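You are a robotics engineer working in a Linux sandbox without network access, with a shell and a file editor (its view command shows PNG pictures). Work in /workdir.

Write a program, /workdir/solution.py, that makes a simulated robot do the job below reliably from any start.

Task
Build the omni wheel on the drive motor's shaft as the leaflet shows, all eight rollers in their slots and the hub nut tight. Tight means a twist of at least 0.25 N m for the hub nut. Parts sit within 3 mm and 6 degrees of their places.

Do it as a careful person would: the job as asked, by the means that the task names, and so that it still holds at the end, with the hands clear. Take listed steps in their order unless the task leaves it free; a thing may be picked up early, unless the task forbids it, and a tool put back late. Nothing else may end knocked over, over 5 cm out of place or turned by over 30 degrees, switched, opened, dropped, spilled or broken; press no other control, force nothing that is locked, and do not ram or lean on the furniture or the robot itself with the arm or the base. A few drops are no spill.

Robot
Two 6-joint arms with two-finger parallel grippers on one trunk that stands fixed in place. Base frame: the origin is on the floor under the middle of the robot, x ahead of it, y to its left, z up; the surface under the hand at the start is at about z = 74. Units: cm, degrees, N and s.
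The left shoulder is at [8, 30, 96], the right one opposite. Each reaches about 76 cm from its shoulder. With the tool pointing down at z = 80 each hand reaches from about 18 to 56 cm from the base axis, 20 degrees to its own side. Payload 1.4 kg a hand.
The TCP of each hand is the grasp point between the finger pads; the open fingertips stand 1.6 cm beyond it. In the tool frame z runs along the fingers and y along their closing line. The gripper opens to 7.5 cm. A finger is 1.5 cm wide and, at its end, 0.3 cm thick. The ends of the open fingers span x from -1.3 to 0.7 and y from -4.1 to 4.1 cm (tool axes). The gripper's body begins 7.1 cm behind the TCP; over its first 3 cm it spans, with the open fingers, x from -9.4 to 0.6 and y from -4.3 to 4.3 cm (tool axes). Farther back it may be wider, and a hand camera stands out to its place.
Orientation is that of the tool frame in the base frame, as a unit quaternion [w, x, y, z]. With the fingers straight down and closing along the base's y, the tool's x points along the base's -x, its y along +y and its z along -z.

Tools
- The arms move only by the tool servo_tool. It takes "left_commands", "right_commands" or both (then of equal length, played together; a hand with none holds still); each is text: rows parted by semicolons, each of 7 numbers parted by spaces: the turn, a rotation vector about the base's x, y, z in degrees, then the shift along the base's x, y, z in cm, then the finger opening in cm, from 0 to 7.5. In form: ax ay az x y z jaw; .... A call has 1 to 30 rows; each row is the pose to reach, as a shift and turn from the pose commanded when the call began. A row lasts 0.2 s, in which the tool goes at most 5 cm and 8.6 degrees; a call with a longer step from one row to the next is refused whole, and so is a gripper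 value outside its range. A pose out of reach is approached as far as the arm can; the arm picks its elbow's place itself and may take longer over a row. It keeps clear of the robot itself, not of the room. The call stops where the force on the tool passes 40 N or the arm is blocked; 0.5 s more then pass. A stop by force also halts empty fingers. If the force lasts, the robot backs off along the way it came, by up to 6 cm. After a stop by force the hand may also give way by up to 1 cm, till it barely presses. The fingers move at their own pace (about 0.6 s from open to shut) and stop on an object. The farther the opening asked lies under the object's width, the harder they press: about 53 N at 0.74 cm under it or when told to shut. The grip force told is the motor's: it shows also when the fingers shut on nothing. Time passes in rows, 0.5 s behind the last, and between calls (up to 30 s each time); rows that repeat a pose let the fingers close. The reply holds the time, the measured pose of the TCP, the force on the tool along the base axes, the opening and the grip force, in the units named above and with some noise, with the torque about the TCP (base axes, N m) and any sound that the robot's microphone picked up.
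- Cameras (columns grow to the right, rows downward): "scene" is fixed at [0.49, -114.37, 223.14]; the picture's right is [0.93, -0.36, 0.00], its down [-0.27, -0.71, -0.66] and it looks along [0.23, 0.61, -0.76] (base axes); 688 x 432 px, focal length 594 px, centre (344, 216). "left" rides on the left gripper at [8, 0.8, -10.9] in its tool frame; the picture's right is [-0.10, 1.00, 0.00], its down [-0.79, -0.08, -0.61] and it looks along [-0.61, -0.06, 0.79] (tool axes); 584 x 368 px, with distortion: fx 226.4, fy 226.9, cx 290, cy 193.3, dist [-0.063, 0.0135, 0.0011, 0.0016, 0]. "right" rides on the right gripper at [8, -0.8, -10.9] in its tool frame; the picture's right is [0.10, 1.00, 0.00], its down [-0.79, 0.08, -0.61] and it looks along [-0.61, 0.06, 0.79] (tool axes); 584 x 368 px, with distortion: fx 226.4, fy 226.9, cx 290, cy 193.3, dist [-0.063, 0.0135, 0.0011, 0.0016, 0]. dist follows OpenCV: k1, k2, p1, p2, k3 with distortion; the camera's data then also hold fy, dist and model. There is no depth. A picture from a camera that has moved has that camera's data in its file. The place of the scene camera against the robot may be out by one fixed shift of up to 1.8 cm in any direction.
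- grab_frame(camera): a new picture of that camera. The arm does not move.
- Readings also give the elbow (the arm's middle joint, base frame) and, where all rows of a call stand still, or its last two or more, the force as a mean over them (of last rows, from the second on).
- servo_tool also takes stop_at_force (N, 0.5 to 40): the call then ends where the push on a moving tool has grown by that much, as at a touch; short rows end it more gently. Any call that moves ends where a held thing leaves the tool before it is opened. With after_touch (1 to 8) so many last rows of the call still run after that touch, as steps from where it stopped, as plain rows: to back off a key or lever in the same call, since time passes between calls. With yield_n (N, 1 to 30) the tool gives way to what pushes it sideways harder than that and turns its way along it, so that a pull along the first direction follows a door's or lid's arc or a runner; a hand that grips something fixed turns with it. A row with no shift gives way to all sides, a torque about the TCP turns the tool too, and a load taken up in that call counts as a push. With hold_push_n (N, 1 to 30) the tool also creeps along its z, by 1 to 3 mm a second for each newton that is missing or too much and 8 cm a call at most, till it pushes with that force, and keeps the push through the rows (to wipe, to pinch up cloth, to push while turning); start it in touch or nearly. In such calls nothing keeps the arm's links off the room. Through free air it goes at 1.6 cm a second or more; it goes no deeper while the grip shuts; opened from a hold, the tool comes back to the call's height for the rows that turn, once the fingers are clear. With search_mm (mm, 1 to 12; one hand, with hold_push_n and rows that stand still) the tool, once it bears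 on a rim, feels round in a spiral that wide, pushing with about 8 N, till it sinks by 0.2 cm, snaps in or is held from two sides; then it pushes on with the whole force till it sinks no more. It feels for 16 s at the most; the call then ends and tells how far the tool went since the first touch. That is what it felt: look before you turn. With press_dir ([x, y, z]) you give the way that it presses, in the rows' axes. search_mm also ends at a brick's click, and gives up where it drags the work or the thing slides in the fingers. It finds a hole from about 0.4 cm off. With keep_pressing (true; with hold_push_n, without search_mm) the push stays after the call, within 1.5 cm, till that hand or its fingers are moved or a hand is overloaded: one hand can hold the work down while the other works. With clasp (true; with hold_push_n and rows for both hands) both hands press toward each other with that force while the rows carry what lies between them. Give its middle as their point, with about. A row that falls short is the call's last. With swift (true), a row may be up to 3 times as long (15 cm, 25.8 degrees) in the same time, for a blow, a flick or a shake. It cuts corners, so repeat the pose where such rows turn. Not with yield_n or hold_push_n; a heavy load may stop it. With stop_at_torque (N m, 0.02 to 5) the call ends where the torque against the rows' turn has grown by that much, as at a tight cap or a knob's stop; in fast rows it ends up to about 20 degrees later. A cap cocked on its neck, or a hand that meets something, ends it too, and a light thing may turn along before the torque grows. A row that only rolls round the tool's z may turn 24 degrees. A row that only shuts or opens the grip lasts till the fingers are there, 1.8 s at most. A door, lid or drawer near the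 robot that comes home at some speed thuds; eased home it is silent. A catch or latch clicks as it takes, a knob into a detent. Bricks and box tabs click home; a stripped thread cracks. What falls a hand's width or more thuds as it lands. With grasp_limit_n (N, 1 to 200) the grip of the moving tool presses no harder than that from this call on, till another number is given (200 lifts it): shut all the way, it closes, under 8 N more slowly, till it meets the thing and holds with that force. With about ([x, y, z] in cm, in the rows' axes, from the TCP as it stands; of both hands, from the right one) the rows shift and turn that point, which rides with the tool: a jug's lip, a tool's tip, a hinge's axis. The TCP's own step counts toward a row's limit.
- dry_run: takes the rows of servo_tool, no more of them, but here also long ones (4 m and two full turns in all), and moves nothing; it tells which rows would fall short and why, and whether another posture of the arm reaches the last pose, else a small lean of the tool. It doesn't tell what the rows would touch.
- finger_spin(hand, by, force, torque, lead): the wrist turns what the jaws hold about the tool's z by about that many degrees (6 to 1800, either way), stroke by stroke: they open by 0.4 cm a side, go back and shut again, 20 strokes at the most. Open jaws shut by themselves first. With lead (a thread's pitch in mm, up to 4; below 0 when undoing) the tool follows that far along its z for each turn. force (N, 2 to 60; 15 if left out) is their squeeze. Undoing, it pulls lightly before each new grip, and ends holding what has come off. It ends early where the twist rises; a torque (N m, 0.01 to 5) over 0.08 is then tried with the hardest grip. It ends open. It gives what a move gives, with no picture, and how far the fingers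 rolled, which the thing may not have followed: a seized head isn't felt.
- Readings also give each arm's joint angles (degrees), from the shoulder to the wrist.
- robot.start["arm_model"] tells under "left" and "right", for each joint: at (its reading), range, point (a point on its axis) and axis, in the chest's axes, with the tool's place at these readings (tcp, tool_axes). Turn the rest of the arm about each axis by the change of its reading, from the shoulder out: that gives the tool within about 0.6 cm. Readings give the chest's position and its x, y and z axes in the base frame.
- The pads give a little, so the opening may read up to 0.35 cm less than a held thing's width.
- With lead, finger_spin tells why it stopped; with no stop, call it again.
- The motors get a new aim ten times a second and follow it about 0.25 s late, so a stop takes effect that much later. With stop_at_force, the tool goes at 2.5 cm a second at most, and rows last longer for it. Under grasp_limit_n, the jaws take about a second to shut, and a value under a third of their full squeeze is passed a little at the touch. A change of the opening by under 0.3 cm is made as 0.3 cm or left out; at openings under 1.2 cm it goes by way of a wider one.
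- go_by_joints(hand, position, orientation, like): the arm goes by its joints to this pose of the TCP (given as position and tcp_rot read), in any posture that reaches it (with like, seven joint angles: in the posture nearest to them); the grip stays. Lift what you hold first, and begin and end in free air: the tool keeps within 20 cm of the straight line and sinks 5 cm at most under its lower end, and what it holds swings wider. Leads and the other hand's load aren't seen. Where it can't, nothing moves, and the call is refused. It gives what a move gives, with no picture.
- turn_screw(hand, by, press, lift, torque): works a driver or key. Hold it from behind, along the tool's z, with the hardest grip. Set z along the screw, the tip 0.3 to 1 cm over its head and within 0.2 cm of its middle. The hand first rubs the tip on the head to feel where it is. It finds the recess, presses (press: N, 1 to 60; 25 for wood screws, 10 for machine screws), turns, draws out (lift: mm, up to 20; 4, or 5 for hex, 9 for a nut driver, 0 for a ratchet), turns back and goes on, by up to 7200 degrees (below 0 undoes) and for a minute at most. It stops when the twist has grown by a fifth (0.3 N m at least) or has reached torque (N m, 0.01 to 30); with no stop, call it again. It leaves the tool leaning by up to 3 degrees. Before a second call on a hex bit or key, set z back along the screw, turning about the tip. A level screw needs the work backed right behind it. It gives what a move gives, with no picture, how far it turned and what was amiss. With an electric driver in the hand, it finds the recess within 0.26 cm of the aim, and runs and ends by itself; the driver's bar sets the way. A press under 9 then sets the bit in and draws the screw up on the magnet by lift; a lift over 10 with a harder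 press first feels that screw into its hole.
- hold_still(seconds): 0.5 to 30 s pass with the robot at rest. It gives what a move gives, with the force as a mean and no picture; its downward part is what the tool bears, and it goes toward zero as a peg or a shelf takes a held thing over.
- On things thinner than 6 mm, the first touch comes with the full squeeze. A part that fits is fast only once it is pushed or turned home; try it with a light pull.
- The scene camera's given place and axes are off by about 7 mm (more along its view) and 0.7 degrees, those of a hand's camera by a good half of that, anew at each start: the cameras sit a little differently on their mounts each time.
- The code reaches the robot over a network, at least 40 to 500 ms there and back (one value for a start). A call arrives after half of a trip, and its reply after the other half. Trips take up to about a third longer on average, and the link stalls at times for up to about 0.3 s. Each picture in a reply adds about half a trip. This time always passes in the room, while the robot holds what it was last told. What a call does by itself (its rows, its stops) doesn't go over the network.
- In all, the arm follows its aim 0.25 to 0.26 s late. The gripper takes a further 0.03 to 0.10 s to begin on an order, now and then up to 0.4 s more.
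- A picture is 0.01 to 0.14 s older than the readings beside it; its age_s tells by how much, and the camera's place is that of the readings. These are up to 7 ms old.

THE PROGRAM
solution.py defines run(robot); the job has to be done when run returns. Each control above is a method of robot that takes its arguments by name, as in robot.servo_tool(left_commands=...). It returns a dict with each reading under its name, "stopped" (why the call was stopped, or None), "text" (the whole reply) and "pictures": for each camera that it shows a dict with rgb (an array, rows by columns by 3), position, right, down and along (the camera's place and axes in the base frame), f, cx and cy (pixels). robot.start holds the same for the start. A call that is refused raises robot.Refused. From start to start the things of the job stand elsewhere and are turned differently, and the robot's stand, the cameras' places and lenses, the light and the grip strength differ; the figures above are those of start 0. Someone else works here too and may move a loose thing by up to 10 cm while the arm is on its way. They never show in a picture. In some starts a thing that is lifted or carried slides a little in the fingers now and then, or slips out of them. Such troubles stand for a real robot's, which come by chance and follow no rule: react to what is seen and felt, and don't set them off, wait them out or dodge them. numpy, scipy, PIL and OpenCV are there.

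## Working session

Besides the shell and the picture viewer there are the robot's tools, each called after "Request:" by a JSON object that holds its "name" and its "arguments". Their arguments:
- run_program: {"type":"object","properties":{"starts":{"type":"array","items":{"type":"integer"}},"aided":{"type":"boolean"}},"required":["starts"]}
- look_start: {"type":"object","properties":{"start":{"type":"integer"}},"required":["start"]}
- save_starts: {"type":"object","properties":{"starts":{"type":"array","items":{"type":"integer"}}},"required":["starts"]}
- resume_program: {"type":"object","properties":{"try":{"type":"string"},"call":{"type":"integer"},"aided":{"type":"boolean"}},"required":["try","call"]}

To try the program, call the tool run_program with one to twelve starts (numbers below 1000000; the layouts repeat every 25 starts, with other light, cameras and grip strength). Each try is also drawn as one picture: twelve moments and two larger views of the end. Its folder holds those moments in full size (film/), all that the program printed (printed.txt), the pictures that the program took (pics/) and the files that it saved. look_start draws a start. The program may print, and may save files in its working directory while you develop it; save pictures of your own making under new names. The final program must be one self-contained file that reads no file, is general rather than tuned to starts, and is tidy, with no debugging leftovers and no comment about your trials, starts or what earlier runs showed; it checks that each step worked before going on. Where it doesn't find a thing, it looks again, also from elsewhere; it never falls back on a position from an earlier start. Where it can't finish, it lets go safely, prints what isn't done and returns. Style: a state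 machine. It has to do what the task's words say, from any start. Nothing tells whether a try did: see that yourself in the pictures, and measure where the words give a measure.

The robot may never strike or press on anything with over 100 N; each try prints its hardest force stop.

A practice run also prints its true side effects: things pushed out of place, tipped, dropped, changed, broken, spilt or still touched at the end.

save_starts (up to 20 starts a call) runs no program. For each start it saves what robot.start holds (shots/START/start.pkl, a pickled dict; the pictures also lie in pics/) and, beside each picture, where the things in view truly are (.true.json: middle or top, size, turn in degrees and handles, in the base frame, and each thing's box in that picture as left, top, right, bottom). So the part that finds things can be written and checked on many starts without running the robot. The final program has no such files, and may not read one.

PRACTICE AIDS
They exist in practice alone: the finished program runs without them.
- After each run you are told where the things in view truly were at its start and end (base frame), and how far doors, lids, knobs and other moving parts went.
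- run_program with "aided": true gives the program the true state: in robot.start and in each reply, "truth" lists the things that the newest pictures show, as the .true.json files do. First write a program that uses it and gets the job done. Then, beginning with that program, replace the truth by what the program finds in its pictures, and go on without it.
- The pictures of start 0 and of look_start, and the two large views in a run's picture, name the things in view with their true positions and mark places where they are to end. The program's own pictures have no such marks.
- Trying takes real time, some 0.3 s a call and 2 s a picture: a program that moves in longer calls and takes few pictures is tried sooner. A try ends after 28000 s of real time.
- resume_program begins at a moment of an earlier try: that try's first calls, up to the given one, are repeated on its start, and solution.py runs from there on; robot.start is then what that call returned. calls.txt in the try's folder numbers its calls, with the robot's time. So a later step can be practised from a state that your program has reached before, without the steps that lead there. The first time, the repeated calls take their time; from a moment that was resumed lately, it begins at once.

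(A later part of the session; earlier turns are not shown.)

View /workdir/tmp/m.png

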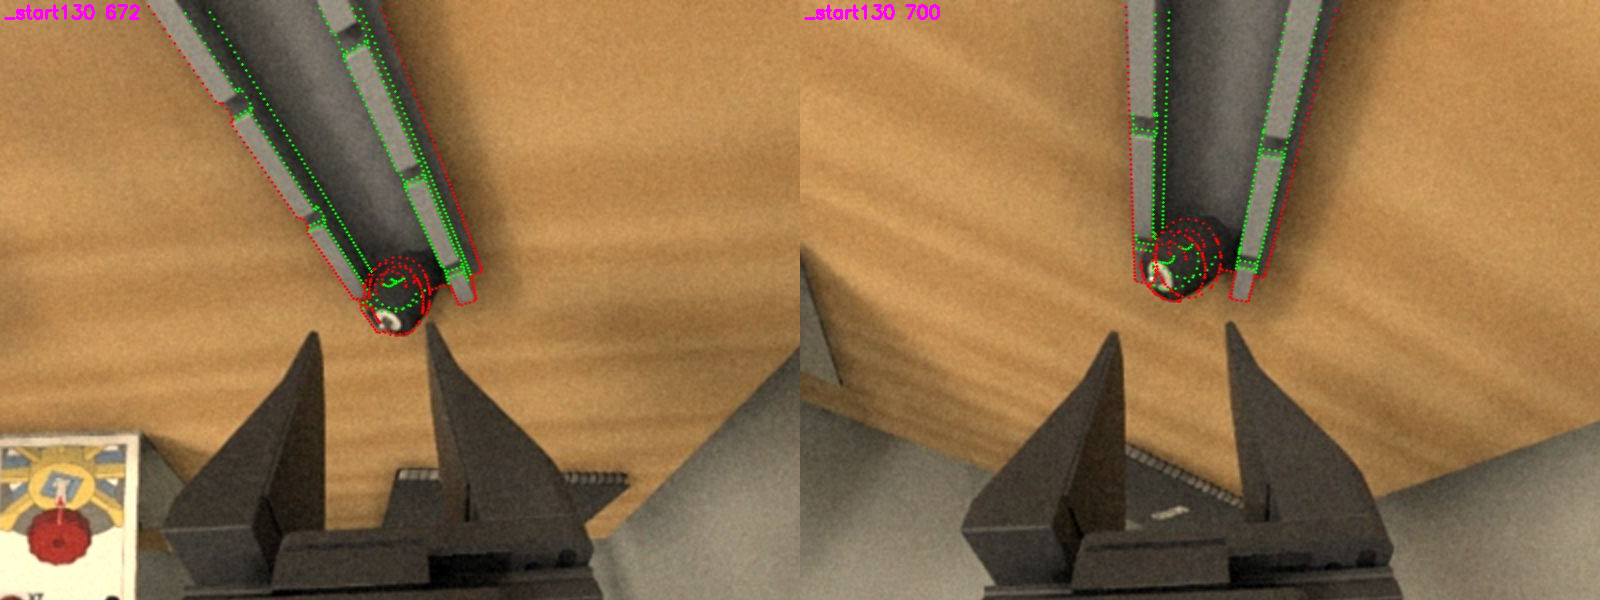

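```bash
cd /workdir && ls && cat build.sh && ./build.sh && wc -l omni.py && cat dev_solution.py && ls runs | tail -5
```

```text
__pycache__
build.sh
dbg.py
dev.py
dev_solution.py
kin.py
old
omni.py
pics
runs
sheet.py
shots
solution.py
src
start0
tmp
v0000.jpg
vis.py
#!/bin/sh
cd /workdir && cat src/*.py > omni.py
1886 omni.py
import sys
sys.path.insert(0,'/workdir')
import dev
def run(robot): dev.run(robot)
050_start137
051_start130
052_start133
053_start135
054_start137
```

```bash
cd /workdir && cat src/g_task.py
```

```text
# ---------------------------------------------------------------- the job

PARK, REST = (35, 25, 100, 0), (0, 25, 100, 0)                                     # bearing, reach, height, lean
SURVEY = [(15, 26, 100, 0), (-35, 26, 100, 0), (-25, 38, 98, 5), (8, 38, 98, 5)]
MORE_STATIONS = [(25, 34, 98, 10), (-5, 48, 96, 25), (-32, 50, 96, 30), (-55, 34, 98, 10)]
MOTOR_VIEWS = [(26, -50, 25, -30), (22, -20, 45, 0), (26, 10, 20, 0), (22, 40, 40, 20), (26, 60, 25, 30)]
NEAR_VIEWS = [(32, 0, 25, 0), (26, 45, 35, 0), (20, -30, 25, 0)]
CLOSE_VIEWS = [(19, 0, 30, 0), (19, 40, 35, 0)]
WHEEL_VIEWS = [(18, 0, 20, 0), (18, 45, 35, 0), (18, -45, 35, 0)]                  # distance, side, slant, roll
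MOST_SETBACKS = 20
THREAD_PITCH = 0.125
TIGHT = 0.7         # N m as read, which leaves room for the wrist's friction over the 0.25 N m asked


class Builder:
    """The state machine. Each state is a method that returns the next state.

    survey, then for each part: choose > fetch > carry > seat > release; then reach_nut > stroke > firm_up.
    inspect comes before the cover and at the end. A setback leads to recover, and from there through
    put_down or search back to choose. A part that has fallen upside down goes through fetch > tip_over.
    """

    def __init__(self, robot):
        self.robot, self.bench = robot, Bench()
        self.arms = [Arm(robot, 'left'), Arm(robot, 'right')]
        self.arm, self.job = self.arms[0], None      # the arm at work, and its job
        self.setbacks, self.failures = 0, Counter()
        self.searched = self.inspected = self.tight = False
        self.stroke_poses, self.turned = None, 0.0

    def run(self, state=None):
        state = state or self.survey
        while state and self.setbacks < MOST_SETBACKS + 6:
            try:
                state = state()
            except (Setback, self.robot.Refused, np.linalg.LinAlgError) as trouble:
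                print('Setback:', trouble)
                self.setbacks += 1
                state = self.recover
        undone = ['the %s is not in place' % seat for seat in SEATS if seat not in self.bench.mounted]
        undone += [] if self.tight else ['the nut is not tight']
        print('Not done: ' + '; '.join(undone) if undone else 'The wheel is built and its nut is tight.')

    # ---- moving about and looking

    def park(self, arm, place=PARK):
        goal = station(arm, *place)
        if np.abs(arm.q - goal).max() > 6:
            arm.sweep(route(arm, goal, self.bench.obstacles()), rest=0)

    def travel(self, arm, goal):
        """Takes an arm to the goal joints, after the other arm has made way."""
        if arm is not self.arm:
            self.park(self.arm)
        self.arm = arm
        arm.sweep(route(arm, goal, self.bench.obstacles()))

    def look(self):
        view = self.arm.snap()
        if self.arm.held:
            self.bench.see_held(view)
        return view

    def views_of(self, target, angles, arms=None):
        """Pictures of a place from the given angles, by the nearer arm first."""
        for arm in arms or sorted(self.arms, key=lambda arm: norm(target - arm.base) - 10 * (arm is self.arm)):
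            for distance, side, slant, roll in angles:
                goal = viewpoint(arm, target, self.bench.obstacles(), distance, side + self.variation(), slant, roll)
                if goal is not None:
                    self.travel(arm, goal)
                    yield arm.snap()

    def views_from(self, arm, stations):
        for k, (bearing, *rest) in enumerate(stations):
            arm.jaw = 7.5 - 1.5 * (k % 2)       # the fingers, at two openings, tell where the camera sits
            goal = station(arm, bearing + self.variation(), *rest)
            if clearance(arm.true_pose(goal)[None], arm.jaw, self.bench.obstacles(), 1)[0] > 0:
                self.travel(arm, goal)
                yield arm.snap()

    def variation(self):
        """Degrees by which the viewpoints change after each setback."""
        return 12 * np.sin(2.4 * self.setbacks)

    # ---- states: finding things

    def survey(self):
        """Looks over the bench with both hands, which also calibrates the arms."""
        def sight(views, shapes, sigma=spread(5, 2)):
            return [fit for view in views for shape in shapes for fit in sightings(view, new_group(shape), [], sigma)]

        views, large = [], (MOTOR, HALF, COVER, CRADLE)
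        for arm in self.arms:
            arm.sweep([raised(arm, arm.q, 98.0), station(arm, *PARK)], rest=0)
        for arm in self.arms:
            own = list(self.views_from(arm, SURVEY + MORE_STATIONS * (self.setbacks > 0)))
            arm.calibrate_camera(own)
            views += own
        fits = sight(views, large)
        self.bench.map_out(self.arms, views, fits)
        close = list(self.views_of(self.bench.motor.place + 3 * UP, MOTOR_VIEWS, self.arms[::-1]))
        fits, views = fits + sight(close, large), views + close
        self.bench.map_out(self.arms, views, fits)
        self.bench.map_out(self.arms, views, fits + sight(views, [NUT], spread([1, 1, 8], 0.3)))
        return self.choose

    def search(self):
        """Looks for a missing thing: first where it was last, then round the motor and over the whole bench."""
        bench, group = self.bench, self.bench.missing[0]
        rounds = [self.views_of(np.r_[group[0].place[:2], TABLE], NEAR_VIEWS),
                  *(self.views_from(arm, SURVEY + MORE_STATIONS) for arm in self.arms),
                  self.views_of(bench.motor.place + 3 * UP, MOTOR_VIEWS)]
        for view in (view for views in rounds for view in views):
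            for fit in bench.spot(view, group)[:2]:
                fit.adopt(group)
                closer = islice(self.views_of(group[0].place, CLOSE_VIEWS), 2)
                if any(bench.see_stray(close, group) for close in closer):
                    bench.add(bench.missing.pop(0))
                    return self.choose
        self.searched = True
        raise Setback('the %s is not to be seen' % group[0].shape.name)

    def inspect(self):
        """Looks at the wheel from several sides till every mounted part has been seen in its seat."""
        bench = self.bench
        doubtful = {seat: [] for seat in bench.mounted}
        for view in self.views_of(bench.seat_pose('cover')[:3, 3], WHEEL_VIEWS):
            bench.see_wheel(view)
            for seat in list(doubtful):
                doubtful[seat].append(bench.see_alone(view, bench.mounted[seat]))
                if self.is_seated(seat, doubtful[seat][-1]):
                    del doubtful[seat]
            if not doubtful:
                break
        for seat, fits in doubtful.items():
            if any(fit.seen > 12 for fit in fits):
                return self.take_back(seat, max(fits, key=lambda fit: fit.evidence))
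        self.inspected = True
        return self.choose

    def is_seated(self, seat, fit):
        offset = self.bench.offset(seat, fit.pose)
        home = offset[2] < 0.3 if seat == 'nut' and self.tight else HANDLING[fit.shape].is_home(offset)
        return fit.quality > GOOD_FIT and fit.seen > 8 and home

    def take_back(self, seat, fit):
        """Gives up a mounted part that is not in its seat, so that it is mounted anew."""
        bench = self.bench
        if 'nut' in bench.mounted and (seat != 'nut' or self.turned > 0):
            print('The %s does not sit right, and the nut is already on.' % seat)
            self.setbacks = MOST_SETBACKS
            del bench.mounted[seat]
            return self.finish
        if fit.quality > GOOD_FIT:
            fit.adopt(fit.group)
            bench.add([bench.mounted.pop(seat)])
        else:
            bench.lose(fit.group)
        raise Setback('the %s is not in its seat' % seat)

    # ---- states: mounting a part

    def choose(self):
        bench, self.job = self.bench, None
        seats = bench.next_seats()
        if self.setbacks >= MOST_SETBACKS:
            return self.finish
        if bench.missing and not (self.searched and bench.next_parts()):
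            return self.search
        self.searched = False
        if not self.inspected and (seats == ['cover'] or self.tight):
            return self.inspect
        if not seats:
            return self.finish if self.tight else self.reach_nut
        self.job = plan_job(bench, self.arms, self.arm, self.failures)
        if not np.isfinite(self.job.cost):
            part = self.job.part
            bench.lose(bench.group(part))
            raise Setback('no hand can get at the %s' % part.shape.name)
        self.setbacks += self.job.seat is None
        return self.fetch

    def fetch(self):
        """Closes in on the part, looking again at each step, and lifts it."""
        job = self.job
        arm, part, planned = job.arm, job.part, job.part.pose
        arm.jaw = job.handling.opening
        self.travel(arm, raised(arm, arm.joints(backed_off(job.grasp, 2.5)), job.grasp[2, 3] + 5))
        self.see_part(planned)
        arm.glide(backed_off(job.grasp, 2.5))
        self.see_part(planned)
        arm.trim(np.zeros(3), backed_off(job.grasp, 2.5)[:3, 3], 0.3, 0.8)
        arm.glide(job.grasp)
        arm.trim(np.zeros(3), job.grasp[:3, 3], 0.12, 0.1)
        arm.shut()
        if abs(arm.width - job.handling.width) > 0.4:
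            if not part.cradle:
                self.bench.lose([part])
            raise Setback('the fingers missed the %s' % part.shape.name)
        grip = inv(job.grip)
        grip[[0, 2], 3] = (inv(arm.pose) @ part.pose)[[0, 2], 3]
        arm.hold(part, grip)
        self.lift()
        self.look()
        return self.carry if job.seat else self.tip_over if job.overturned else self.put_down

    def see_part(self, planned):
        """Corrects where the part to be fetched lies, which must be near where it was planned for."""
        bench, part = self.bench, self.job.part
        view, group = self.look(), bench.group(part)
        if not bench.see_loose(view, group):
            bench.lose(group)
            raise Setback('the %s is not where it was' % group[0].shape.name)
        if part.cradle:
            fit = bench.see_alone(view, part)
            if fit.seen > 12 and (fit.quality < GOOD_FIT or norm(fit.pose[:3, 3] - part.place) > 0.3):
                part.cradle = None
                bench.lose([part])
                raise Setback('the roller is not in its cradle')
        moved = gap(part.pose, planned)
        if norm(moved[3:]) > 1.2 or (norm(moved[:3]) > 8 and part.shape is not NUT):
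            raise Setback('the %s has moved' % group[0].shape.name)

    def lift(self):
        """Takes the tool straight up from what it works at, with a held part clear of the shaft."""
        part, rise = self.arm.held, 2.5
        if part and norm(part.place[:2] - self.bench.motor.place[:2]) < 1.5:
            rise = max(rise, TABLE + STUD_TOP + 0.7 - part.place[2])
        self.arm.glide(self.arm.true_pose(raised(self.arm, self.arm.q, self.arm.pose[2, 3] + rise)))

    def over_seat(self, height, slant=0.0, aside=0.0, twist=0.0):
        """The tool pose that holds the part at a height over its seat, slanted down its slope and set aside."""
        job = self.job
        step = np.r_[np.cross(UP, job.slope) * slant + UP * twist, job.slope * aside + UP * height]
        return nudge(self.bench.seat_pose(job.seat) @ job.turn_to, step) @ inv(job.part.grip)

    def poised(self):
        """The tool pose from which the part is set down."""
        way = self.job.handling
        return self.arm.swung_up(self.over_seat(way.entry, way.slant, way.aside), 0.65)

    def height(self):
        """How far the part is above its seat."""
        return self.bench.offset(self.job.seat, self.job.part.pose)[2]

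    def carry(self):
        """Brings the part over its seat, in the way that suits how it lies in the fingers."""
        job, bench = self.job, self.bench
        arm, way = job.arm, job.handling
        (cost,), (job.turn_to,) = way.rate_seating(arm, [job.part], job.seat, inv(job.part.grip)[None], bench)
        if not np.isfinite(cost):
            raise Setback('the %s cannot be seated as it is held' % job.part.shape.name)
        above = self.over_seat(way.hover)
        self.travel(arm, raised(arm, arm.joints(above), above[2, 3] + 1))
        if not bench.see_wheel(self.look()):
            raise Setback('the wheel is not to be seen')
        return self.seat

    def align(self, target):
        """Brings the tool by sight to the pose that target gives after each look; tells whether the way was free."""
        arm, part = self.arm, self.job.part
        arm.glide(target())
        for _ in range(3):
            self.bench.see_wheel(self.look())
            tool = target()
            miss = gap(tool @ part.grip, part.pose)
            if miss[5] < -1.2:
                return False
            if norm(miss[3:5]) < 0.15 and abs(miss[5]) < 0.3 and norm(miss[:3]) < 1.5:
                break
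            if norm(miss[3:]) > 0.4 or norm(miss[:3]) > 1.2:
                arm.glide(tool)
            arm.trim(part.grip[:3, 3], (tool @ part.grip)[:3, 3], 0.1, 0.2)
        return True

    def pick_slope(self, attempt):
        """Takes in turn the two slopes that start nearest the middle of the seat and within reach."""
        job = self.job
        slopes, costs = job.handling.slopes @ self.bench.seat_pose(job.seat)[:3, :3].T, []
        for job.slope in slopes:
            tool = self.poised()
            off_centre = norm(self.bench.offset(job.seat, tool @ job.part.grip)[:2])
            costs.append(off_centre + max(4 - job.arm.room(job.arm.joints(tool)), 0))
        best = [k for k in np.argsort(costs)[:2] if costs[k] < min(costs) + 1.5]
        job.slope = slopes[best[attempt % len(best)]]

    def seat(self):
        """Tries to put the part into its seat; later attempts scatter round the first."""
        job = self.job
        arm, way = job.arm, job.handling
        for attempt in range(6):
            scatter = shift(*rot(2, 137.0 * attempt)[:3, 0] * 0.15 * (attempt > 1))
            if job.part.shape is HALF and self.height() > way.hover - 1.2:      # it has yet to pass the stud
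                self.align(lambda: scatter @ self.over_seat(way.hover))
            self.pick_slope(attempt)
            if self.align(lambda: scatter @ self.poised()) and self.enter() and self.press_home():
                return self.release
            arm.relax()
            arm.glide(shift(0, 0, max(way.entry + 0.65 - self.height(), 0.6)) @ arm.pose)
        self.inspected = False
        raise Setback('the %s does not go into its seat' % job.part.shape.name)

    def enter(self):
        """Sets the part down slanted and drags it till it catches; tells whether it then sank."""
        job = self.job
        arm, way, middle = job.arm, job.handling, job.part.grip[:3, 3]
        drag = -np.sign(way.aside) * way.drag * job.slope
        arm.dip(middle, self.bench.seat_pose(job.seat)[2, 3] + way.entry - 0.1, 1.0)
        arm.bear(middle, [(self.over_seat(way.entry - 0.1, way.slant), drag - way.weight * UP),
                          (self.over_seat(way.entry - way.sink, way.slant), 0.3 * drag - 0.6 * way.push * UP),
                          (self.over_seat(way.entry - way.sink, way.slant / 2), 0.3 * drag - 0.6 * way.push * UP)])
        return self.height() < way.entry - 0.7 * way.sink

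    def press_home(self):
        """Levels the part and presses it down, working it to and fro; tells whether it was seen at home."""
        job = self.job
        way, sideways = job.handling, np.zeros(3)
        for k, twist in enumerate((0, 2, -2, 0)):
            job.arm.bear(job.part.grip[:3, 3], [(self.over_seat(way.rest, twist=twist), sideways - way.push * UP)])
            seen = self.bench.see_wheel(self.look())
            offset = self.bench.offset(job.seat, job.part.pose)
            if seen and way.is_home(offset - 0.06 * k * UP):      # the last of the way it drops by itself
                return True
            if offset[2] > way.entry - 0.2 or norm(offset[:2]) > 0.8:
                break
            sideways = -unit(offset * [1, 1, 0]) * (1.2 + k) * (norm(offset[:2]) > 0.15)
        return False

    def release(self):
        """Lets the part go and looks whether it stays in its seat."""
        job, bench = self.job, self.bench
        job.arm.let_go(job.handling.release)
        job.part.pose = shift(0, 0, job.handling.rest) @ bench.seat_pose(job.seat)
        bench.loose.remove(job.part)
        bench.mounted[job.seat] = job.part
        self.back_off()
        view = self.look()
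        bench.see_wheel(view)
        return self.choose if self.is_seated(job.seat, bench.see_alone(view, job.part)) else self.inspect

    def back_off(self):
        """Draws the open fingers off a part."""
        tool = backed_off(self.arm.pose, 2.5)
        if self.arm.room(self.arm.joints(tool)) > 0:
            self.arm.glide(tool)
        else:
            self.lift()

    # ---- states: tightening the nut

    def reach_nut(self):
        arm, self.stroke_poses = plan_stroke(self.arms, self.bench.seat_pose('nut'))
        arm.jaw = HANDLING[NUT].opening
        self.travel(arm, arm.joints(shift(0, 0, 2.7) @ self.at_nut()[0]))
        self.see_nut()
        return self.stroke

    def at_nut(self):
        """The tool poses of a stroke, at the nut's present height."""
        height = self.bench.offset('nut', self.bench.mounted['nut'].pose)[2]
        return self.bench.seat_pose('nut') @ shift(0, 0, max(height, 0)) @ self.stroke_poses

    def see_nut(self):
        view = self.look()
        if not self.bench.see_wheel(view):
            raise Setback('the wheel is not to be seen')
        fit = self.bench.see_alone(view, self.bench.mounted['nut'])
        if fit.quality > GOOD_FIT:
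            fit.adopt(fit.group)

    def grip_nut(self, force):
        arm, tool = self.arm, self.at_nut()[0]
        if norm(gap(tool, arm.pose)[3:]) > 0.5:
            arm.glide(tool)
        arm.trim(np.zeros(3), tool[:3, 3], 0.15, 0.15)
        arm.shut(force)
        if abs(arm.width - HANDLING[NUT].width) > 0.4:
            self.inspected = False
            raise Setback('the fingers missed the nut')

    def turn_back(self):
        """Opens the fingers and takes them back round the nut to the start of a stroke."""
        arm = self.arm
        arm.let_go(HANDLING[NUT].opening)
        joints = arm.joints(self.at_nut())
        arm.sweep(list(joints[:norm(joints - arm.q).argmin() + 1][::-1]), rest=2)
        self.see_nut()

    def stroke(self):
        """Runs the nut down by one stroke, with a light grip, till it bears."""
        arm, nut = self.arm, self.bench.mounted['nut']
        if self.turned > 3 * 360 * HANDLING[NUT].rest / THREAD_PITCH:
            print('The nut does not draw down.')
            self.back_off()
            return self.finish
        self.grip_nut(12)
        joints, push = arm.joints(self.at_nut()), arm.give(np.zeros(3), -UP)
        free = arm.play([b + arm.lead(a, b) + push for a, b in zip(joints, joints[1:])], 2, stop_at_torque=0.25)
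        turn = 6.4 * norm(joints - arm.q).argmin()
        nut.pose = nut.pose @ rot(2, -turn) @ shift(0, 0, -THREAD_PITCH * turn / 360)
        self.turned += turn + 10
        self.turn_back()
        return self.stroke if free else self.firm_up

    def firm_up(self):
        """Turns the nut on in small steps, with the full grip, till the twist is reached."""
        arm = self.arm
        self.grip_nut(200)
        joints = arm.joints(self.at_nut()[:10])
        for goal in [q for a, b in zip(joints, joints[1:]) for q in ((a + b) / 2, b)]:
            arm.play([goal + arm.lead(arm.q, goal)], 2)
            if arm.twist > TIGHT:
                self.tight, self.inspected = True, False
                arm.let_go(HANDLING[NUT].opening)
                self.back_off()
                return self.choose
        self.turn_back()
        return self.stroke

    # ---- states: getting out of trouble

    def recover(self):
        """Takes the hand out of where a step failed."""
        arm, part = self.arm, self.arm.held
        if self.job:
            self.failures[arm.name, self.job.seat] += not arm.slipped
        if arm.slipped:
            self.bench.lose([part])
        if arm.jaw == 0 and (arm.slipped or not part):
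            arm.let_go(min(arm.width + 0.8, 7.5))
        else:
            arm.relax()
        self.lift()
        for each in self.arms:
            each.settle()
        if arm.held:
            return self.put_down if self.setbacks < MOST_SETBACKS + 3 else self.abandon
        if self.bench.motor is None:
            return self.survey if self.setbacks < 3 else self.finish
        return self.choose

    def bring_over(self, poses):
        """Carries the held part over the first pose that the arm can give it; returns the tool pose for that."""
        arm, part, way = self.arm, self.arm.held, self.job.handling
        obstacles = self.bench.obstacles() + [Thing(BERTH, self.bench.motor.pose)]
        for pose in poses:
            (cost,), (turn,) = way.rate(arm, pose, inv(part.grip)[None], obstacles, way.opening, 2.5)
            if cost < 5:
                tool = pose @ turn @ inv(part.grip)
                self.travel(arm, arm.joints(shift(0, 0, 2.5) @ tool))
                return tool
        raise Setback('there is no place to put the %s' % part.shape.name)

    def put_down(self):
        """Lays the held part on a free spot of the table, to be taken anew."""
        arm, part, bench = self.arm, self.arm.held, self.bench
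        self.look()
        lying = shift(0, 0, part.shape.high[2]) @ OVER if self.job.overturned else np.eye(4)
        options = product((0, 0.6, 1.5), bench.free_spots(part.shape.radius), (0.0, 60.0, 120.0))
        tool = self.bring_over(shift(*spot, part.table_height + drop) @ rot(2, turn) @ lying
                               for drop, spot, turn in options)
        arm.bear(part.grip[:3, 3], [(shift(0, 0, -0.5) @ tool, -UP)])
        arm.let_go(self.job.handling.opening)
        part.pose = level(part.pose, part.table_height) @ lying
        self.back_off()
        if not bench.see_loose(self.look(), [part]):
            bench.lose([part])
        return self.choose

    def tip_over(self):
        """Stands an overturned part on its rim, well past upright, and lets it tip onto its right side."""
        arm, part, bench = self.arm, self.arm.held, self.bench
        rim, spots = part.shape.high[0], bench.free_spots(part.shape.radius + 2)
        options = product((0.5, 2.0, 3.5), (50.0, 58.0, 66.0), spots[::1 + len(spots) // 30], np.arange(0.0, 360, 30))
        arm.glide(self.bring_over(shift(*spot, TABLE + drop) @ rot(2, turn) @ rot(1, slant) @ shift(-rim)
                                  for drop, slant, spot, turn in options))
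        arm.let_go(self.job.handling.release)
        part.pose = level(part.pose, part.table_height)
        bench.lose([part])
        self.lift()
        return self.choose

    def abandon(self):
        """Lowers a part for which there is no place till it touches, and lets it go."""
        arm = self.arm
        with suppress(Setback):
            arm.play([arm.joints(shift(0, 0, TABLE - arm.pose[2, 3]) @ arm.pose)], stop_at_force=10)
        arm.let_go(self.job.handling.release)
        self.lift()
        return self.finish

    def finish(self):
        """Takes the hands clear."""
        for arm in sorted(self.arms, key=lambda arm: arm is not self.arm):
            self.park(arm, REST)


def run(robot):
    Builder(robot).run()
```

```bash
cd /workdir && cat src/a_head.py src/b_shapes.py src/d_arm.py
```

```text
"""Builds the omni wheel on the motor shaft: slotted half, eight rollers, cover, hub nut.

Everything is found with the hand cameras by fitting the parts' outlines to the pictures.
A survey calibrates both arms; every grasp and insertion is then corrected from a close look.
Units are cm, degrees and newtons; poses are 4x4 matrices, often stacked in arrays.
"""
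from collections import Counter
from contextlib import suppress
from dataclasses import dataclass, replace
from functools import cached_property
from itertools import islice, product

import cv2
import numpy as np
from scipy.ndimage import gaussian_filter1d
from scipy.optimize import least_squares, linear_sum_assignment
from scipy.spatial import ConvexHull
from scipy.spatial.transform import Rotation

TABLE = 74.0
BENCH = np.array([[21.0, -54.0], [73.0, 64.0]])   # the part of the table top that is searched


class Setback(Exception):
    """A step did not work; the state machine looks at things afresh and goes on."""


# ---------------------------------------------------------------- rigid geometry

def rot(axis, degrees):
    """Turn about axis 0, 1 or 2."""
    a = np.radians(degrees)
    T = np.tile(np.eye(4), np.shape(a) + (1, 1))
    i, j = (axis + 1) % 3, (axis + 2) % 3
    T[..., i, i] = T[..., j, j] = np.cos(a)
    T[..., j, i] = np.sin(a)
    T[..., i, j] = -np.sin(a)
    return T


def shift(x, y=0.0, z=0.0):
    v = np.stack(np.broadcast_arrays(x, y, z), -1)
    T = np.tile(np.eye(4), v.shape[:-1] + (1, 1))
    T[..., :3, 3] = v
    return T


def frame(R, p):
    T = shift(*p)
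    T[:3, :3] = R
    return T


def inv(T):
    return np.linalg.inv(T)


def carry(T, points):
    """The points (n x 3) of a frame, as seen from outside it."""
    return np.asarray(points, float) @ np.swapaxes(T[..., :3, :3], -1, -2) + (
        T[..., None, :3, 3] if np.ndim(points) > 1 else T[..., :3, 3])


def norm(v):
    return np.linalg.norm(v, axis=-1)


def unit(v):
    return v / np.maximum(norm(v), 1e-9)[..., None]


def gap(A, B):
    """Turn vector and shift that take pose B to pose A."""
    R = A[..., :3, :3] @ np.swapaxes(B[..., :3, :3], -1, -2)
    turn = Rotation.from_matrix(R.reshape(-1, 3, 3)).as_rotvec(degrees=True)
    return np.concatenate([turn.reshape(R.shape[:-1]), A[..., :3, 3] - B[..., :3, 3]], -1)


def nudge(T, step):
    """The inverse of gap: pose T turned about its own origin and shifted."""
    R = Rotation.from_rotvec(np.array(step[:3], float), degrees=True).as_matrix()
    return frame(R @ T[:3, :3], T[:3, 3] + step[3:6])


def heading(T):
    return np.degrees(np.arctan2(T[..., 1, 0], T[..., 0, 0]))


def tilt(T):
    return np.degrees(np.arccos(np.clip(T[..., 2, 2], -1, 1)))


def level(T, height):
    """Pose T set upright at the given height."""
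    return shift(T[0, 3], T[1, 3], height) @ rot(2, heading(T))


def unrolled(T):
    """Pose T turned about its x till its y is level."""
    return T @ rot(0, np.degrees(np.arctan2(-T[2, 1], T[2, 2])))


def wrap(angle, period=360.0):
    return (angle + period / 2) % period - period / 2


UP = np.array([0, 0, 1.0])
DOWN = rot(1, 180.0)      # the tool pointing down
OVER = rot(0, 180.0)      # a part upside down


# ---------------------------------------------------------------- shapes of the things

WOOD, BLUE, YELLOW, RED, GREY, DARK, STEEL = range(7)
COLOURS = np.array([[150, 112, 68], [25, 55, 115], [150, 120, 14], [130, 20, 17],
                    [105, 105, 107], [40, 40, 40], [125, 125, 125]], float)


class Shape:
    """A union of convex solids, each with a colour, and sample points along its edges."""

    def __init__(self, name, solids, period=360.0):
        self.name, self.period = name, period      # it looks the same after a turn by the period
        self.corners = [np.asarray(corners, float) for corners, _ in solids]
        self.colours = np.array([colour for _, colour in solids])
        self.middles = np.array([c.mean(0) for c in self.corners])
        self.radii = np.array([norm(c - m).max() for c, m in zip(self.corners, self.middles)])
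        self.low, self.high = np.vstack(self.corners).min(0), np.vstack(self.corners).max(0)
        self.radius = norm(np.vstack(self.corners)).max()
        self.planes, samples = [], []
        for corners in self.corners:
            hull = ConvexHull(corners)
            faces = hull.equations
            self.planes.append(faces[np.unique(faces.round(4) + 0.0, axis=0, return_index=True)[1]])
            for i, j in product(range(len(faces)), range(3)):
                other = hull.neighbors[i, j]
                if other > i and faces[i, :3] @ faces[other, :3] < 0.99995:
                    a, b = corners[np.delete(hull.simplices[i], j)]
                    length = norm(b - a)
                    count = max(1, round(length / 0.2))
                    samples += [(*a + (b - a) * (k + 0.5) / count, *(b - a) / length, *faces[i, :3],
                                 *faces[other, :3], length / count) for k in range(count)]
        self.edges = self.real_edges(np.array(samples))

    def real_edges(self, edges):
        """Drops the samples on seams between the solids."""
        point, along, first, second = (edges[:, None, k:k + 3] for k in (0, 3, 6, 9))
        angle = (np.arange(16)[:, None] + 0.37) * np.pi / 8
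        ring = point + 0.012 * (np.cos(angle) * first + np.sin(angle) * np.cross(along, first))
        filled = (self.distance(ring.reshape(-1, 3), 0.01) < 1e-4).reshape(-1, 16).sum(1)
        smooth = (first * second).sum((1, 2)) > 0.9
        return edges[np.where(smooth, filled <= 8, (filled <= 7) | ((filled >= 10) & (filled <= 14)))]

    def distance(self, points, reach):
        """A lower bound of the points' signed distance from the shape, good up to reach."""
        result = np.ones(len(points)) * reach
        near = np.flatnonzero(np.maximum(self.low - points, points - self.high).max(1) < reach)
        for planes, middle, radius in zip(self.planes, self.middles, self.radii):
            i = near[norm(points[near] - middle) < radius + np.maximum(result[near], 0)]
            result[i] = np.minimum(result[i], (points[i] @ planes[:, :3].T + planes[:, 3]).max(1))
        return result

    def cast(self, origin, rays):
        """Depth, colour and surface normal where rays from the origin first meet the shape."""
        depth, colour, normal = np.full(len(rays), np.inf), np.full(len(rays), WOOD), np.zeros_like(rays)
        offset = self.middles - origin
        near = (offset ** 2).sum(1) - (rays @ offset.T) ** 2 < self.radii ** 2
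        for k in np.flatnonzero(near.any(0)):
            i, planes = np.flatnonzero(near[:, k]), self.planes[k]
            slope = rays[i] @ planes[:, :3].T + 1e-12
            reach = -(planes[:, :3] @ origin + planes[:, 3]) / slope
            entries = np.where(slope < 0, reach, -np.inf)
            enter, leave = entries.max(1), np.where(slope > 0, reach, np.inf).min(1)
            hit = (enter > 0) & (enter < leave) & (enter < depth[i])
            i = i[hit]
            depth[i], colour[i], normal[i] = enter[hit], self.colours[k], planes[entries[hit].argmax(1), :3]
        return depth, colour, normal


def prism(outline, bottom, top):
    return np.array([[x, y, z] for z in (bottom, top) for x, y in outline], float)


def box(x0, x1, y0, y1, bottom, top):
    return prism([(x0, y0), (x1, y0), (x1, y1), (x0, y1)], bottom, top)


def lathe(*profile, sides=32):
    angles = np.arange(sides) * 2 * np.pi / sides
    return np.array([[r * np.cos(a), r * np.sin(a), z] for r, z in profile for a in angles])


def around(solids, count, colour):
    return [(carry(rot(2, 360 * k / count), solid), colour) for k in range(count) for solid in solids]


def wheel_solids(colour, hole, hub, spoke, heads):
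    """A hub with a square hole and eight spokes; heads lists the steps of their ends: from, to, height."""
    arc = [(2.61 * np.cos(a), 2.61 * np.sin(a)) for a in np.linspace(-np.pi / 4, np.pi / 4, 11)]
    slope = np.tan(np.pi / 8)
    arms = [carry(rot(2, 22.5), box(2.5, 5.6, -0.3, 0.3, 0, spoke))]
    arms += [prism([(a, 1.7), (b, 1.7), (b, b * slope), (a, a * slope)], 0, height) * [1, side, 1]
             for a, b, height in heads for side in (1, -1)]
    return around([prism([(hole, -hole), *arc, (hole, hole)], 0, hub)], 4, colour) + around(arms, 8, colour)


def cradle_solids():
    notches = [-9] + [y + d for y in CRADLE_SEATS[:, 1, 3] for d in (-0.32, 0.32)] + [9]
    wall = [box(1.7, 2.49, -9, 9, 0.6, 1.92)]
    wall += [box(1.7, 2.49, a, b, 1.92, 2.32) for a, b in zip(notches[::2], notches[1::2])]
    return [(box(-3.01, 3.01, -9, 9, 0, 0.6), GREY)] + around(wall, 2, GREY)


def roller_solids():
    """The barrel is a hair under size, as dark things look in a picture."""
    barrel = lathe(*[(1.285 - 0.17 * f * f, 1.535 * f) for f in np.linspace(-1, 1, 7)], sides=24)
    solids = [(barrel, DARK), (lathe((0.65, -1.66), (0.65, 1.66), sides=16), STEEL),
              (lathe((0.25, -2.15), (0.25, 2.15), sides=16), STEEL)]
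    return [(corners[:, [2, 0, 1]], colour) for corners, colour in solids]


def nut_solids():
    angles = np.radians(7.5 * np.arange(-2, 3))
    lobe, hole = np.c_[np.cos(angles), np.sin(angles)], [(0.41, 0.11), (0.41, -0.11)]
    rim = [prism([*hole, *lobe * (np.c_[[2.22, 2.31, 2.4, 2.31, 2.22]] - bevel)], 0.55, NUT_HEIGHT - 0.1 + bevel)
           for bevel in (0, 0.1)]
    return around([np.vstack(rim), prism([*hole, *lobe[::2] * 1.65], 0, 0.55)], 12, RED)


def finger_solids(side):
    sections = [[(x, side * y, z) for x in (back, front) for y in (0.024, 0.024 + thickness)]
                for z, back, front, thickness in FINGER_SECTIONS]
    return [(np.array(a + b), DARK) for a, b in zip(sections, sections[1:])]


COLLAR, SQUARE_TOP, STUD_TOP = 7.8, 10.38, 12.68      # heights on the motor
HUB, BOSS_TOP, COVER_HEIGHT, NUT_HEIGHT = 1.17, 2.8, 1.76, 1.75
FINGER_SECTIONS = np.array([(1.6, -0.67, 0.636, 0.277), (-0.8, -2.37, 0.566, 0.712), (-5.3, -5.14, 0.765, 2.37)])
CRADLE_SEATS = shift(0, (np.arange(4) - 1.5) * 4.6, 2.13)
SLOTS = rot(2, 45.0 * np.arange(8)) @ shift(6.0, 0, 0.85) @ rot(2, 90.0)     # a roller's axis is its x

MOTOR = Shape('motor', [
    (box(-4.98, 4.98, -4.98, 4.98, 0.76, 0.8), STEEL),      # only the plate's top: its sides mirror the table
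    (lathe((2.44, 0.8), (2.44, 4.58)), DARK),
    (lathe((2.7, 4.58), (2.7, 6.6)), STEEL), (lathe((1.77, 6.6), (1.77, COLLAR)), STEEL),
    (np.vstack([box(-0.7, 0.7, -0.7, 0.7, COLLAR, SQUARE_TOP - 0.15),
                box(-0.56, 0.56, -0.56, 0.56, COLLAR, SQUARE_TOP)]), STEEL),
    (lathe((0.4, SQUARE_TOP), (0.4, STUD_TOP - 0.12), (0.29, STUD_TOP), sides=20), DARK)], 90)
HALF = Shape('slotted half', [
    *wheel_solids(BLUE, 0.715, HUB, 1.12, [(4.59, 5.72, 1.12), (5.72, 6.29, 0.6), (6.29, 6.65, 1.12)]),
    *around([prism([(0.715, -0.715), (1.3, -1.3), (1.3, 1.3), (0.715, 0.715)], HUB, BOSS_TOP)], 4, BLUE)], 90)
COVER = Shape('cover', wheel_solids(YELLOW, 1.32, COVER_HEIGHT, 0.78, [(4.59, 6.65, 0.78)]), 90)
NUT = Shape('hub nut', nut_solids(), 30)
ROLLER = Shape('roller', roller_solids(), 180)
CRADLE = Shape('cradle', cradle_solids(), 180)
FINGERS = [Shape('finger', finger_solids(side)) for side in (1, -1)]
PALM = box(-9.4, 1.8, -7.2, 7.2, -11.0, -5.0)
STAND = Shape('stand', [(box(-20, 17, -50, 50, 80, 91), DARK)])       # the robot's, with room to see past it
WALL = Shape('wall', [(box(0, 80, 0, 20, TABLE, 130), GREY)])         # along the bench's left edge
BERTH = Shape('berth', [(lathe((12, 0), (12, 16)), DARK)])      # round the motor, for the wrist of a hand that lies low


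class Thing:
    """A shape at a pose."""

    def __init__(self, shape, pose):
        self.shape, self.pose = shape, pose
        self.grip = None        # its pose in the tool's frame while it is held
        self.cradle = None      # the cradle that a roller lies in

    @property
    def place(self):
        return self.pose[:3, 3]

    @property
    def table_height(self):
        """The height of its origin when it lies level on the table."""
        return TABLE - self.shape.low[2]

    @property
    def overturned(self):
        return self.pose[2, 2] < 0

    def moved(self, motion):
        return Thing(self.shape, motion @ self.pose)

    def distance(self, points, reach):
        return self.shape.distance(carry(inv(self.pose), points), reach)

    def is_near(self, point, reach):
        return self.distance([point], reach)[0] < reach


def cast(things, origin, rays):
    """Depth, colour and surface normal of what the rays meet first."""
    depth, colour, normal = np.full(len(rays), np.inf), np.full(len(rays), WOOD), np.zeros_like(rays)
    for thing in things:
        R = thing.pose[:3, :3]
        d, c, n = thing.shape.cast((origin - thing.place) @ R, rays @ R)
        first = d < depth
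        depth[first], colour[first], normal[first] = d[first], c[first], n[first] @ R.T
    return depth, colour, normal


# ---------------------------------------------------------------- arms

class Arm:
    """One arm: its kinematics, the error of its readings, and moves that allow for friction."""

    UPPER, FORE, WRIST = 26.4, np.hypot(24.5, 6.0), 7.4
    BEND = np.degrees(np.arctan2(6.0, 24.5))
    WRIST_TO_TCP = shift(4.4, 0, 16.63)
    LOW = np.array([-100.0, -40.0, 27.0, -86.0, -80.0, -115.0])
    HIGH = np.array([100.0, 100.0, 160.0, 86.0, 80.0, 115.0])
    BACKLASH = np.array([0.17, 0, 0, 0.12, 0.12, 0.12])       # how far a link trails its motor
    FRICTION = np.array([0.45, 1.25, 0.52, 0.72, 0.72, 0.72])   # how far a link trails its aim
    STIFFNESS = np.radians([80.0, 80.0, 80.0, 10.0, 10.0, 10.0])   # N m for each degree
    LEVER = np.array([0.9, 0.9, 0.6, 0.4, 0.3, 0.15])         # cm at the tool for each degree

    def __init__(self, robot, name):
        self.robot, self.name = robot, name
        self.side = 1 if name == 'left' else -1
        self.base = np.array([6.0, 30.0 * self.side, 96.0])
        self.error = np.zeros(12)             # offsets of the joints, the base and the tool
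        self.sag, self.friction = np.array([0, -0.2, 0, 0, 0, 0]), self.FRICTION
        self.held, self.held_width = None, 0.0
        self.gain = np.ones(3)
        self.q = self.aim = self.backward(self.read_pose(robot.start))
        self.jaw = 7.5
        self.take_readings(robot.start)
        self.given_mount = inv(self.read_pose(robot.start)) @ View(robot.start['pictures'][name]).pose
        self.mount = self.given_mount

    def forward(self, q):
        a = np.moveaxis(q, -1, 0)
        return (shift(*self.base) @ rot(2, a[0]) @ shift(2.0) @ rot(1, a[1]) @ shift(0, 0, self.UPPER)
                @ rot(1, a[2] - self.BEND) @ shift(0, 0, self.FORE) @ rot(1, a[3] + self.BEND)
                @ shift(0, 0, self.WRIST) @ DOWN @ rot(0, a[4]) @ rot(2, a[5]) @ DOWN @ self.WRIST_TO_TCP)

    def backward(self, T):
        """Joint angles for a pose; a pose out of reach gives an elbow beyond its limit."""
        T = T @ inv(self.WRIST_TO_TCP)
        x, y, z = np.moveaxis(T[..., :3, 3] - self.base, -1, 0)
        azimuth = np.arctan2(y, x)
        M = rot(2, -np.degrees(azimuth)) @ T @ DOWN
        pitch = np.arctan2(M[..., 0, 2], M[..., 2, 2])
        r, z = np.hypot(x, y) - 2 + self.WRIST * np.sin(pitch), z + self.WRIST * np.cos(pitch)
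        c = (r * r + z * z - self.UPPER ** 2 - self.FORE ** 2) / (2 * self.UPPER * self.FORE)
        e = np.arccos(np.clip(c, -1, 1))
        shoulder = np.arctan2(r, z) - np.arctan2(self.FORE * np.sin(e), self.UPPER + self.FORE * np.cos(e))
        elbow = e + np.radians(self.BEND)
        return np.degrees(np.stack([azimuth, shoulder, elbow, np.pi + pitch - shoulder - elbow,
                                    np.arcsin(np.clip(-M[..., 1, 2], -1, 1)),
                                    np.arctan2(M[..., 1, 0], M[..., 1, 1])], -1))

    def true_pose(self, q, error=None):
        e = self.error if error is None else error
        return shift(*e[6:9]) @ self.forward(q + e[:6]) @ shift(*e[9:])

    def joints(self, T):
        """The readings at which the tool truly has pose T."""
        e = self.error
        return self.backward(shift(*-e[6:9]) @ T @ shift(*-e[9:])) - e[:6]

    def room(self, q):
        """Degrees left to the nearest joint limit."""
        return np.minimum(q - self.LOW, self.HIGH - q).min(-1)

    @property
    def pose(self):
        return self.true_pose(self.q)

    def read_pose(self, reply):
        w, x, y, z = reply[self.name + '_tcp_rot']
        return frame(Rotation.from_quat([x, y, z, w]).as_matrix(), reply[self.name + '_position'])

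    def take_readings(self, reply):
        self.motors = self.backward(self.read_pose(reply))
        self.q = np.clip(self.q, self.motors - self.BACKLASH, self.motors + self.BACKLASH)
        self.width, self.twist = reply[self.name + '_width'], reply[self.name + '_torque'][2]
        self.posture = reply[self.name + '_joint angles']
        if self.held:
            self.held.pose = self.pose @ self.held.grip

    @property
    def slipped(self):
        return self.held is not None and self.width < self.held_width - 0.8

    def play(self, aims, rest=0, **options):
        """Sends joint aims as rows, then rests on the last; tells whether they ran without a stop at torque."""
        aims = np.clip(aims, self.LOW - 2, self.HIGH + 2)
        aims = [row for a, b in zip([self.aim, *aims], aims) for row in self.between(a, b, 4.5)] + [aims[-1]] * rest
        for first in range(0, len(aims), 30):
            batch = np.array(aims[first:first + 30])
            rows = gap(self.forward(batch), self.forward(self.aim))
            text = ';'.join(' '.join('%.3f' % v for v in (*row, self.jaw)) for row in rows)
            reply = self.robot.servo_tool(**{self.name + '_commands': text}, **options)
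            self.take_readings(reply)
            fell_short = 'out of reach' in reply['text']
            self.aim = self.motors if reply['stopped'] or fell_short else batch[-1]
            if self.slipped:
                raise Setback('the %s slipped out of the fingers' % self.held.shape.name)
            if fell_short:
                raise Setback('the %s arm fell short of its aim' % self.name)
            if reply['stopped'] and 'stop_at_torque' not in options:
                raise Setback('the %s arm was stopped on its way' % self.name)
            if reply['stopped']:
                return False
        return True

    def settle(self):
        """Aims the arm at where it is, in free air. Rows count from the aim, which a stop of either arm upsets."""
        T = self.forward(self.motors)
        x, y, z, w = Rotation.from_matrix(T[:3, :3]).as_quat().tolist()
        self.aim = self.motors
        with suppress(self.robot.Refused):
            self.take_readings(self.robot.go_by_joints(
                hand=self.name, position=T[:3, 3].tolist(), orientation=[w, x, y, z], like=self.posture))

    def between(self, start, end, stride):
        """Joint aims from start to end, no more than stride cm apart."""
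        poses = self.forward(np.linspace(start, end, 9))
        steps = gap(poses[1:], poses[:-1])
        count = 8 * max(norm(steps[:, 3:]).max() / stride, norm(steps[:, :3]).max() / min(2.5 * stride, 7.5))
        return list(np.linspace(start, end, int(count) + 2)[1:])

    def lead(self, start, end):
        """How far the aims must lead the joints to bring them from start to rest at end."""
        return self.sag + self.friction * np.clip((end - start) * self.LEVER / 0.02, -1, 1)

    def ramp(self, start, end, lead, stride):
        """Aims that first build up the lead, so that all joints set off together, and then take them to the end."""
        return [start + lead] + self.between(start + lead, end + lead, stride)

    def sweep(self, waypoints, rest=3):
        """Runs through the waypoints without feedback."""
        legs = [leg for leg in zip([self.q] + waypoints, waypoints) if np.ptp(leg, axis=0).max() > 0.05]
        aims = [aim for leg in legs for aim in self.ramp(*leg, self.lead(*leg), 3.5)] or [self.aim]
        self.play(aims, rest)
        for start, end in legs:
            self.q = np.where(np.abs(end - start) > 0.8, self.motors - np.sign(end - start) * self.BACKLASH, self.q)

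    def glide(self, T):
        """Goes straight to a nearby pose in free air, learning how far the joints stay off their aims."""
        goal = self.joints(T)
        if self.room(goal) < -1:
            raise Setback('the %s arm cannot reach there' % self.name)
        way = np.sign(goal - self.q) * (np.abs(goal - self.q) > 0.25)
        lead = np.where(way != 0, self.sag + way * self.friction, self.aim - self.q)
        self.play(self.ramp(self.q, np.where(way != 0, goal, self.q), lead, 0.8), 3)
        if np.abs(goal - self.q).max() < 1.3:       # else something was in the way
            short = np.clip(goal - self.q, -0.5, 0.5)
            self.sag = np.clip(self.sag + 0.15 * short * (way != 0), -0.7, 0.7)
            self.friction = np.clip(self.friction + 0.15 * short * way, 0.4 * self.FRICTION, 1.8 * self.FRICTION)

    def jacobian(self, point):
        """Shift of a point of the tool for one degree of each joint."""
        return 100 * (carry(self.true_pose(self.q + 0.01 * np.eye(6)), point) - carry(self.pose, point))

    def give(self, point, force):
        """How far the aims must lead the joints to bear on a point of the tool with a force."""
        return np.degrees(self.jacobian(point)) @ force / 100 / self.STIFFNESS

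    def trim(self, point, goal, tolerance, slack):
        """Creeps with the finest joints till a point of the tool is at the goal, its height within slack."""
        fine = [0, 2, 3]
        for _ in range(6):
            miss = goal - carry(self.pose, point)
            miss[2] -= np.clip(miss[2], -slack, slack)
            if norm(miss) < tolerance:
                return
            J, want = self.jacobian(point)[fine], np.zeros(6)
            want[fine] = np.linalg.solve(J @ J.T + 0.002 * np.eye(3), J @ miss)
            way, size = np.sign(want), np.minimum(np.abs(want), 1.0)
            stuck = self.friction - way * (self.aim - self.q - self.sag)
            if (stuck[fine] < -0.8).any():
                return      # something is in the way
            self.play([self.aim + way * np.minimum(3 * size, 0.8 * np.maximum(stuck, 0) + 0.7 * size)], 2)

    def swung_up(self, T, rise):
        """The pose from which the shoulder alone lowers the tool to pose T."""
        swing = np.degrees(rise / (norm(T[:2, 3] - self.base[:2]) - 2))
        return self.true_pose(self.joints(T) - swing * np.eye(6)[1])

    def dip(self, point, height, force):
        """Lowers a point of the tool with the shoulder alone, so that friction cannot lead it aside."""
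        aim = self.aim.copy()
        aim[1] = (self.q + self.sag + self.friction + self.give(point, -force * UP))[1]
        aim[1] += (height - carry(self.pose, point)[2]) / self.jacobian(point)[1, 2]
        self.play(self.between(self.aim, aim, 0.45), 2)

    def bear(self, point, steps):
        """Goes through steps of a tool pose and a force, with which a point of the tool bears on what it meets."""
        aims, q = [], self.q
        for T, force in steps:
            goal, push = self.joints(T), self.give(point, force)
            lead = self.sag + push + self.friction * np.clip((goal - q) / 0.15 + push / 0.3, -1, 1)
            aims, q = aims + self.ramp(q, goal, lead, 0.3) + [goal + lead] * 2, goal
        self.play(aims)

    def relax(self):
        """Takes all push off whatever the tool touches."""
        self.play(self.between(self.aim, self.q + self.sag, 0.6), 1)

    def shut(self, force=200):
        self.jaw = 0.0
        self.play([self.aim], 2, grasp_limit_n=force)

    def hold(self, part, grip):
        self.held, self.held_width, part.grip, part.cradle = part, self.width, grip, None

    def let_go(self, opening):
        if self.held:
            self.held.grip, self.held = None, None
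        self.relax()
        self.jaw = opening
        self.play([self.aim], 2)

    def snap(self):
        view = View(self.robot.grab_frame(camera=self.name)['pictures'][self.name], self.gain)
        view.arm, view.q, view.width = self, self.q, self.width
        return self.place_view(view)

    def place_view(self, view):
        """Gives a picture the camera's true pose and marks what the hand covers."""
        tool = self.true_pose(view.q)
        view.pose = tool @ self.mount
        view.fingers = [Thing(shape, tool @ shift(0, side * view.width / 2)) for shape, side in zip(FINGERS, (1, -1))]
        view.palm = view.outline([], [carry(tool, PALM)]) > 0
        view.hand = cv2.dilate(view.outline(view.fingers) | view.palm, np.ones((5, 5))) > 0
        view.hidden = cv2.dilate(view.outline([self.held] if self.held else []), np.ones((5, 5))) > 0
        view.hidden |= cv2.dilate(view.hand.astype(np.uint8), np.ones((3, 3))) > 0
        return view

    def calibrate_camera(self, views):
        """Sets the white balance by the table top and the camera's place on the hand by its fingers."""
        pixels = np.mgrid[10:views[0].size[0] - 10:8, 10:views[0].size[1] - 10:8].reshape(2, -1).T
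        wood = []
        for view in views:
            spot = view.ground(pixels, TABLE)[:, :2]
            u, v = pixels[view.open_at(pixels) & ((spot > BENCH[0] + 5) & (spot < BENCH[1] - 5)).all(1)].T
            wood.append(view.rgb[v, u])
        wood = np.vstack(wood)
        light = wood.sum(1, keepdims=True) + 1
        gain = COLOURS[WOOD] / np.median(wood / light, 0) / np.median(light)
        self.gain = self.gain * gain
        for view in views:
            view.rgb *= gain.astype(np.float32)
        for ranges in ((16, 10, 6, 3, 2.1), (4, 3, 2.1, 2.1)):
            shifts, weights = [], []
            for view in views:
                tool = self.true_pose(view.q)
                base = cv2.dilate(view.palm.astype(np.uint8), np.ones((21, 21))) > 0
                fit = Fit(view, view.fingers, [], view.fingers[0].pose, spread(0.1, 0.5), ranges, base)
                shifts.append(carry(inv(tool) @ fit.motion @ tool, [0, 0, 0.5]) - [0, 0, 0.5])
                weights.append(fit.quality)
            good = np.array(weights) >= np.median(weights)
            self.mount = shift(*-np.median(np.array(shifts)[good], 0)) @ self.mount
            for view in views:
                self.place_view(view)
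```

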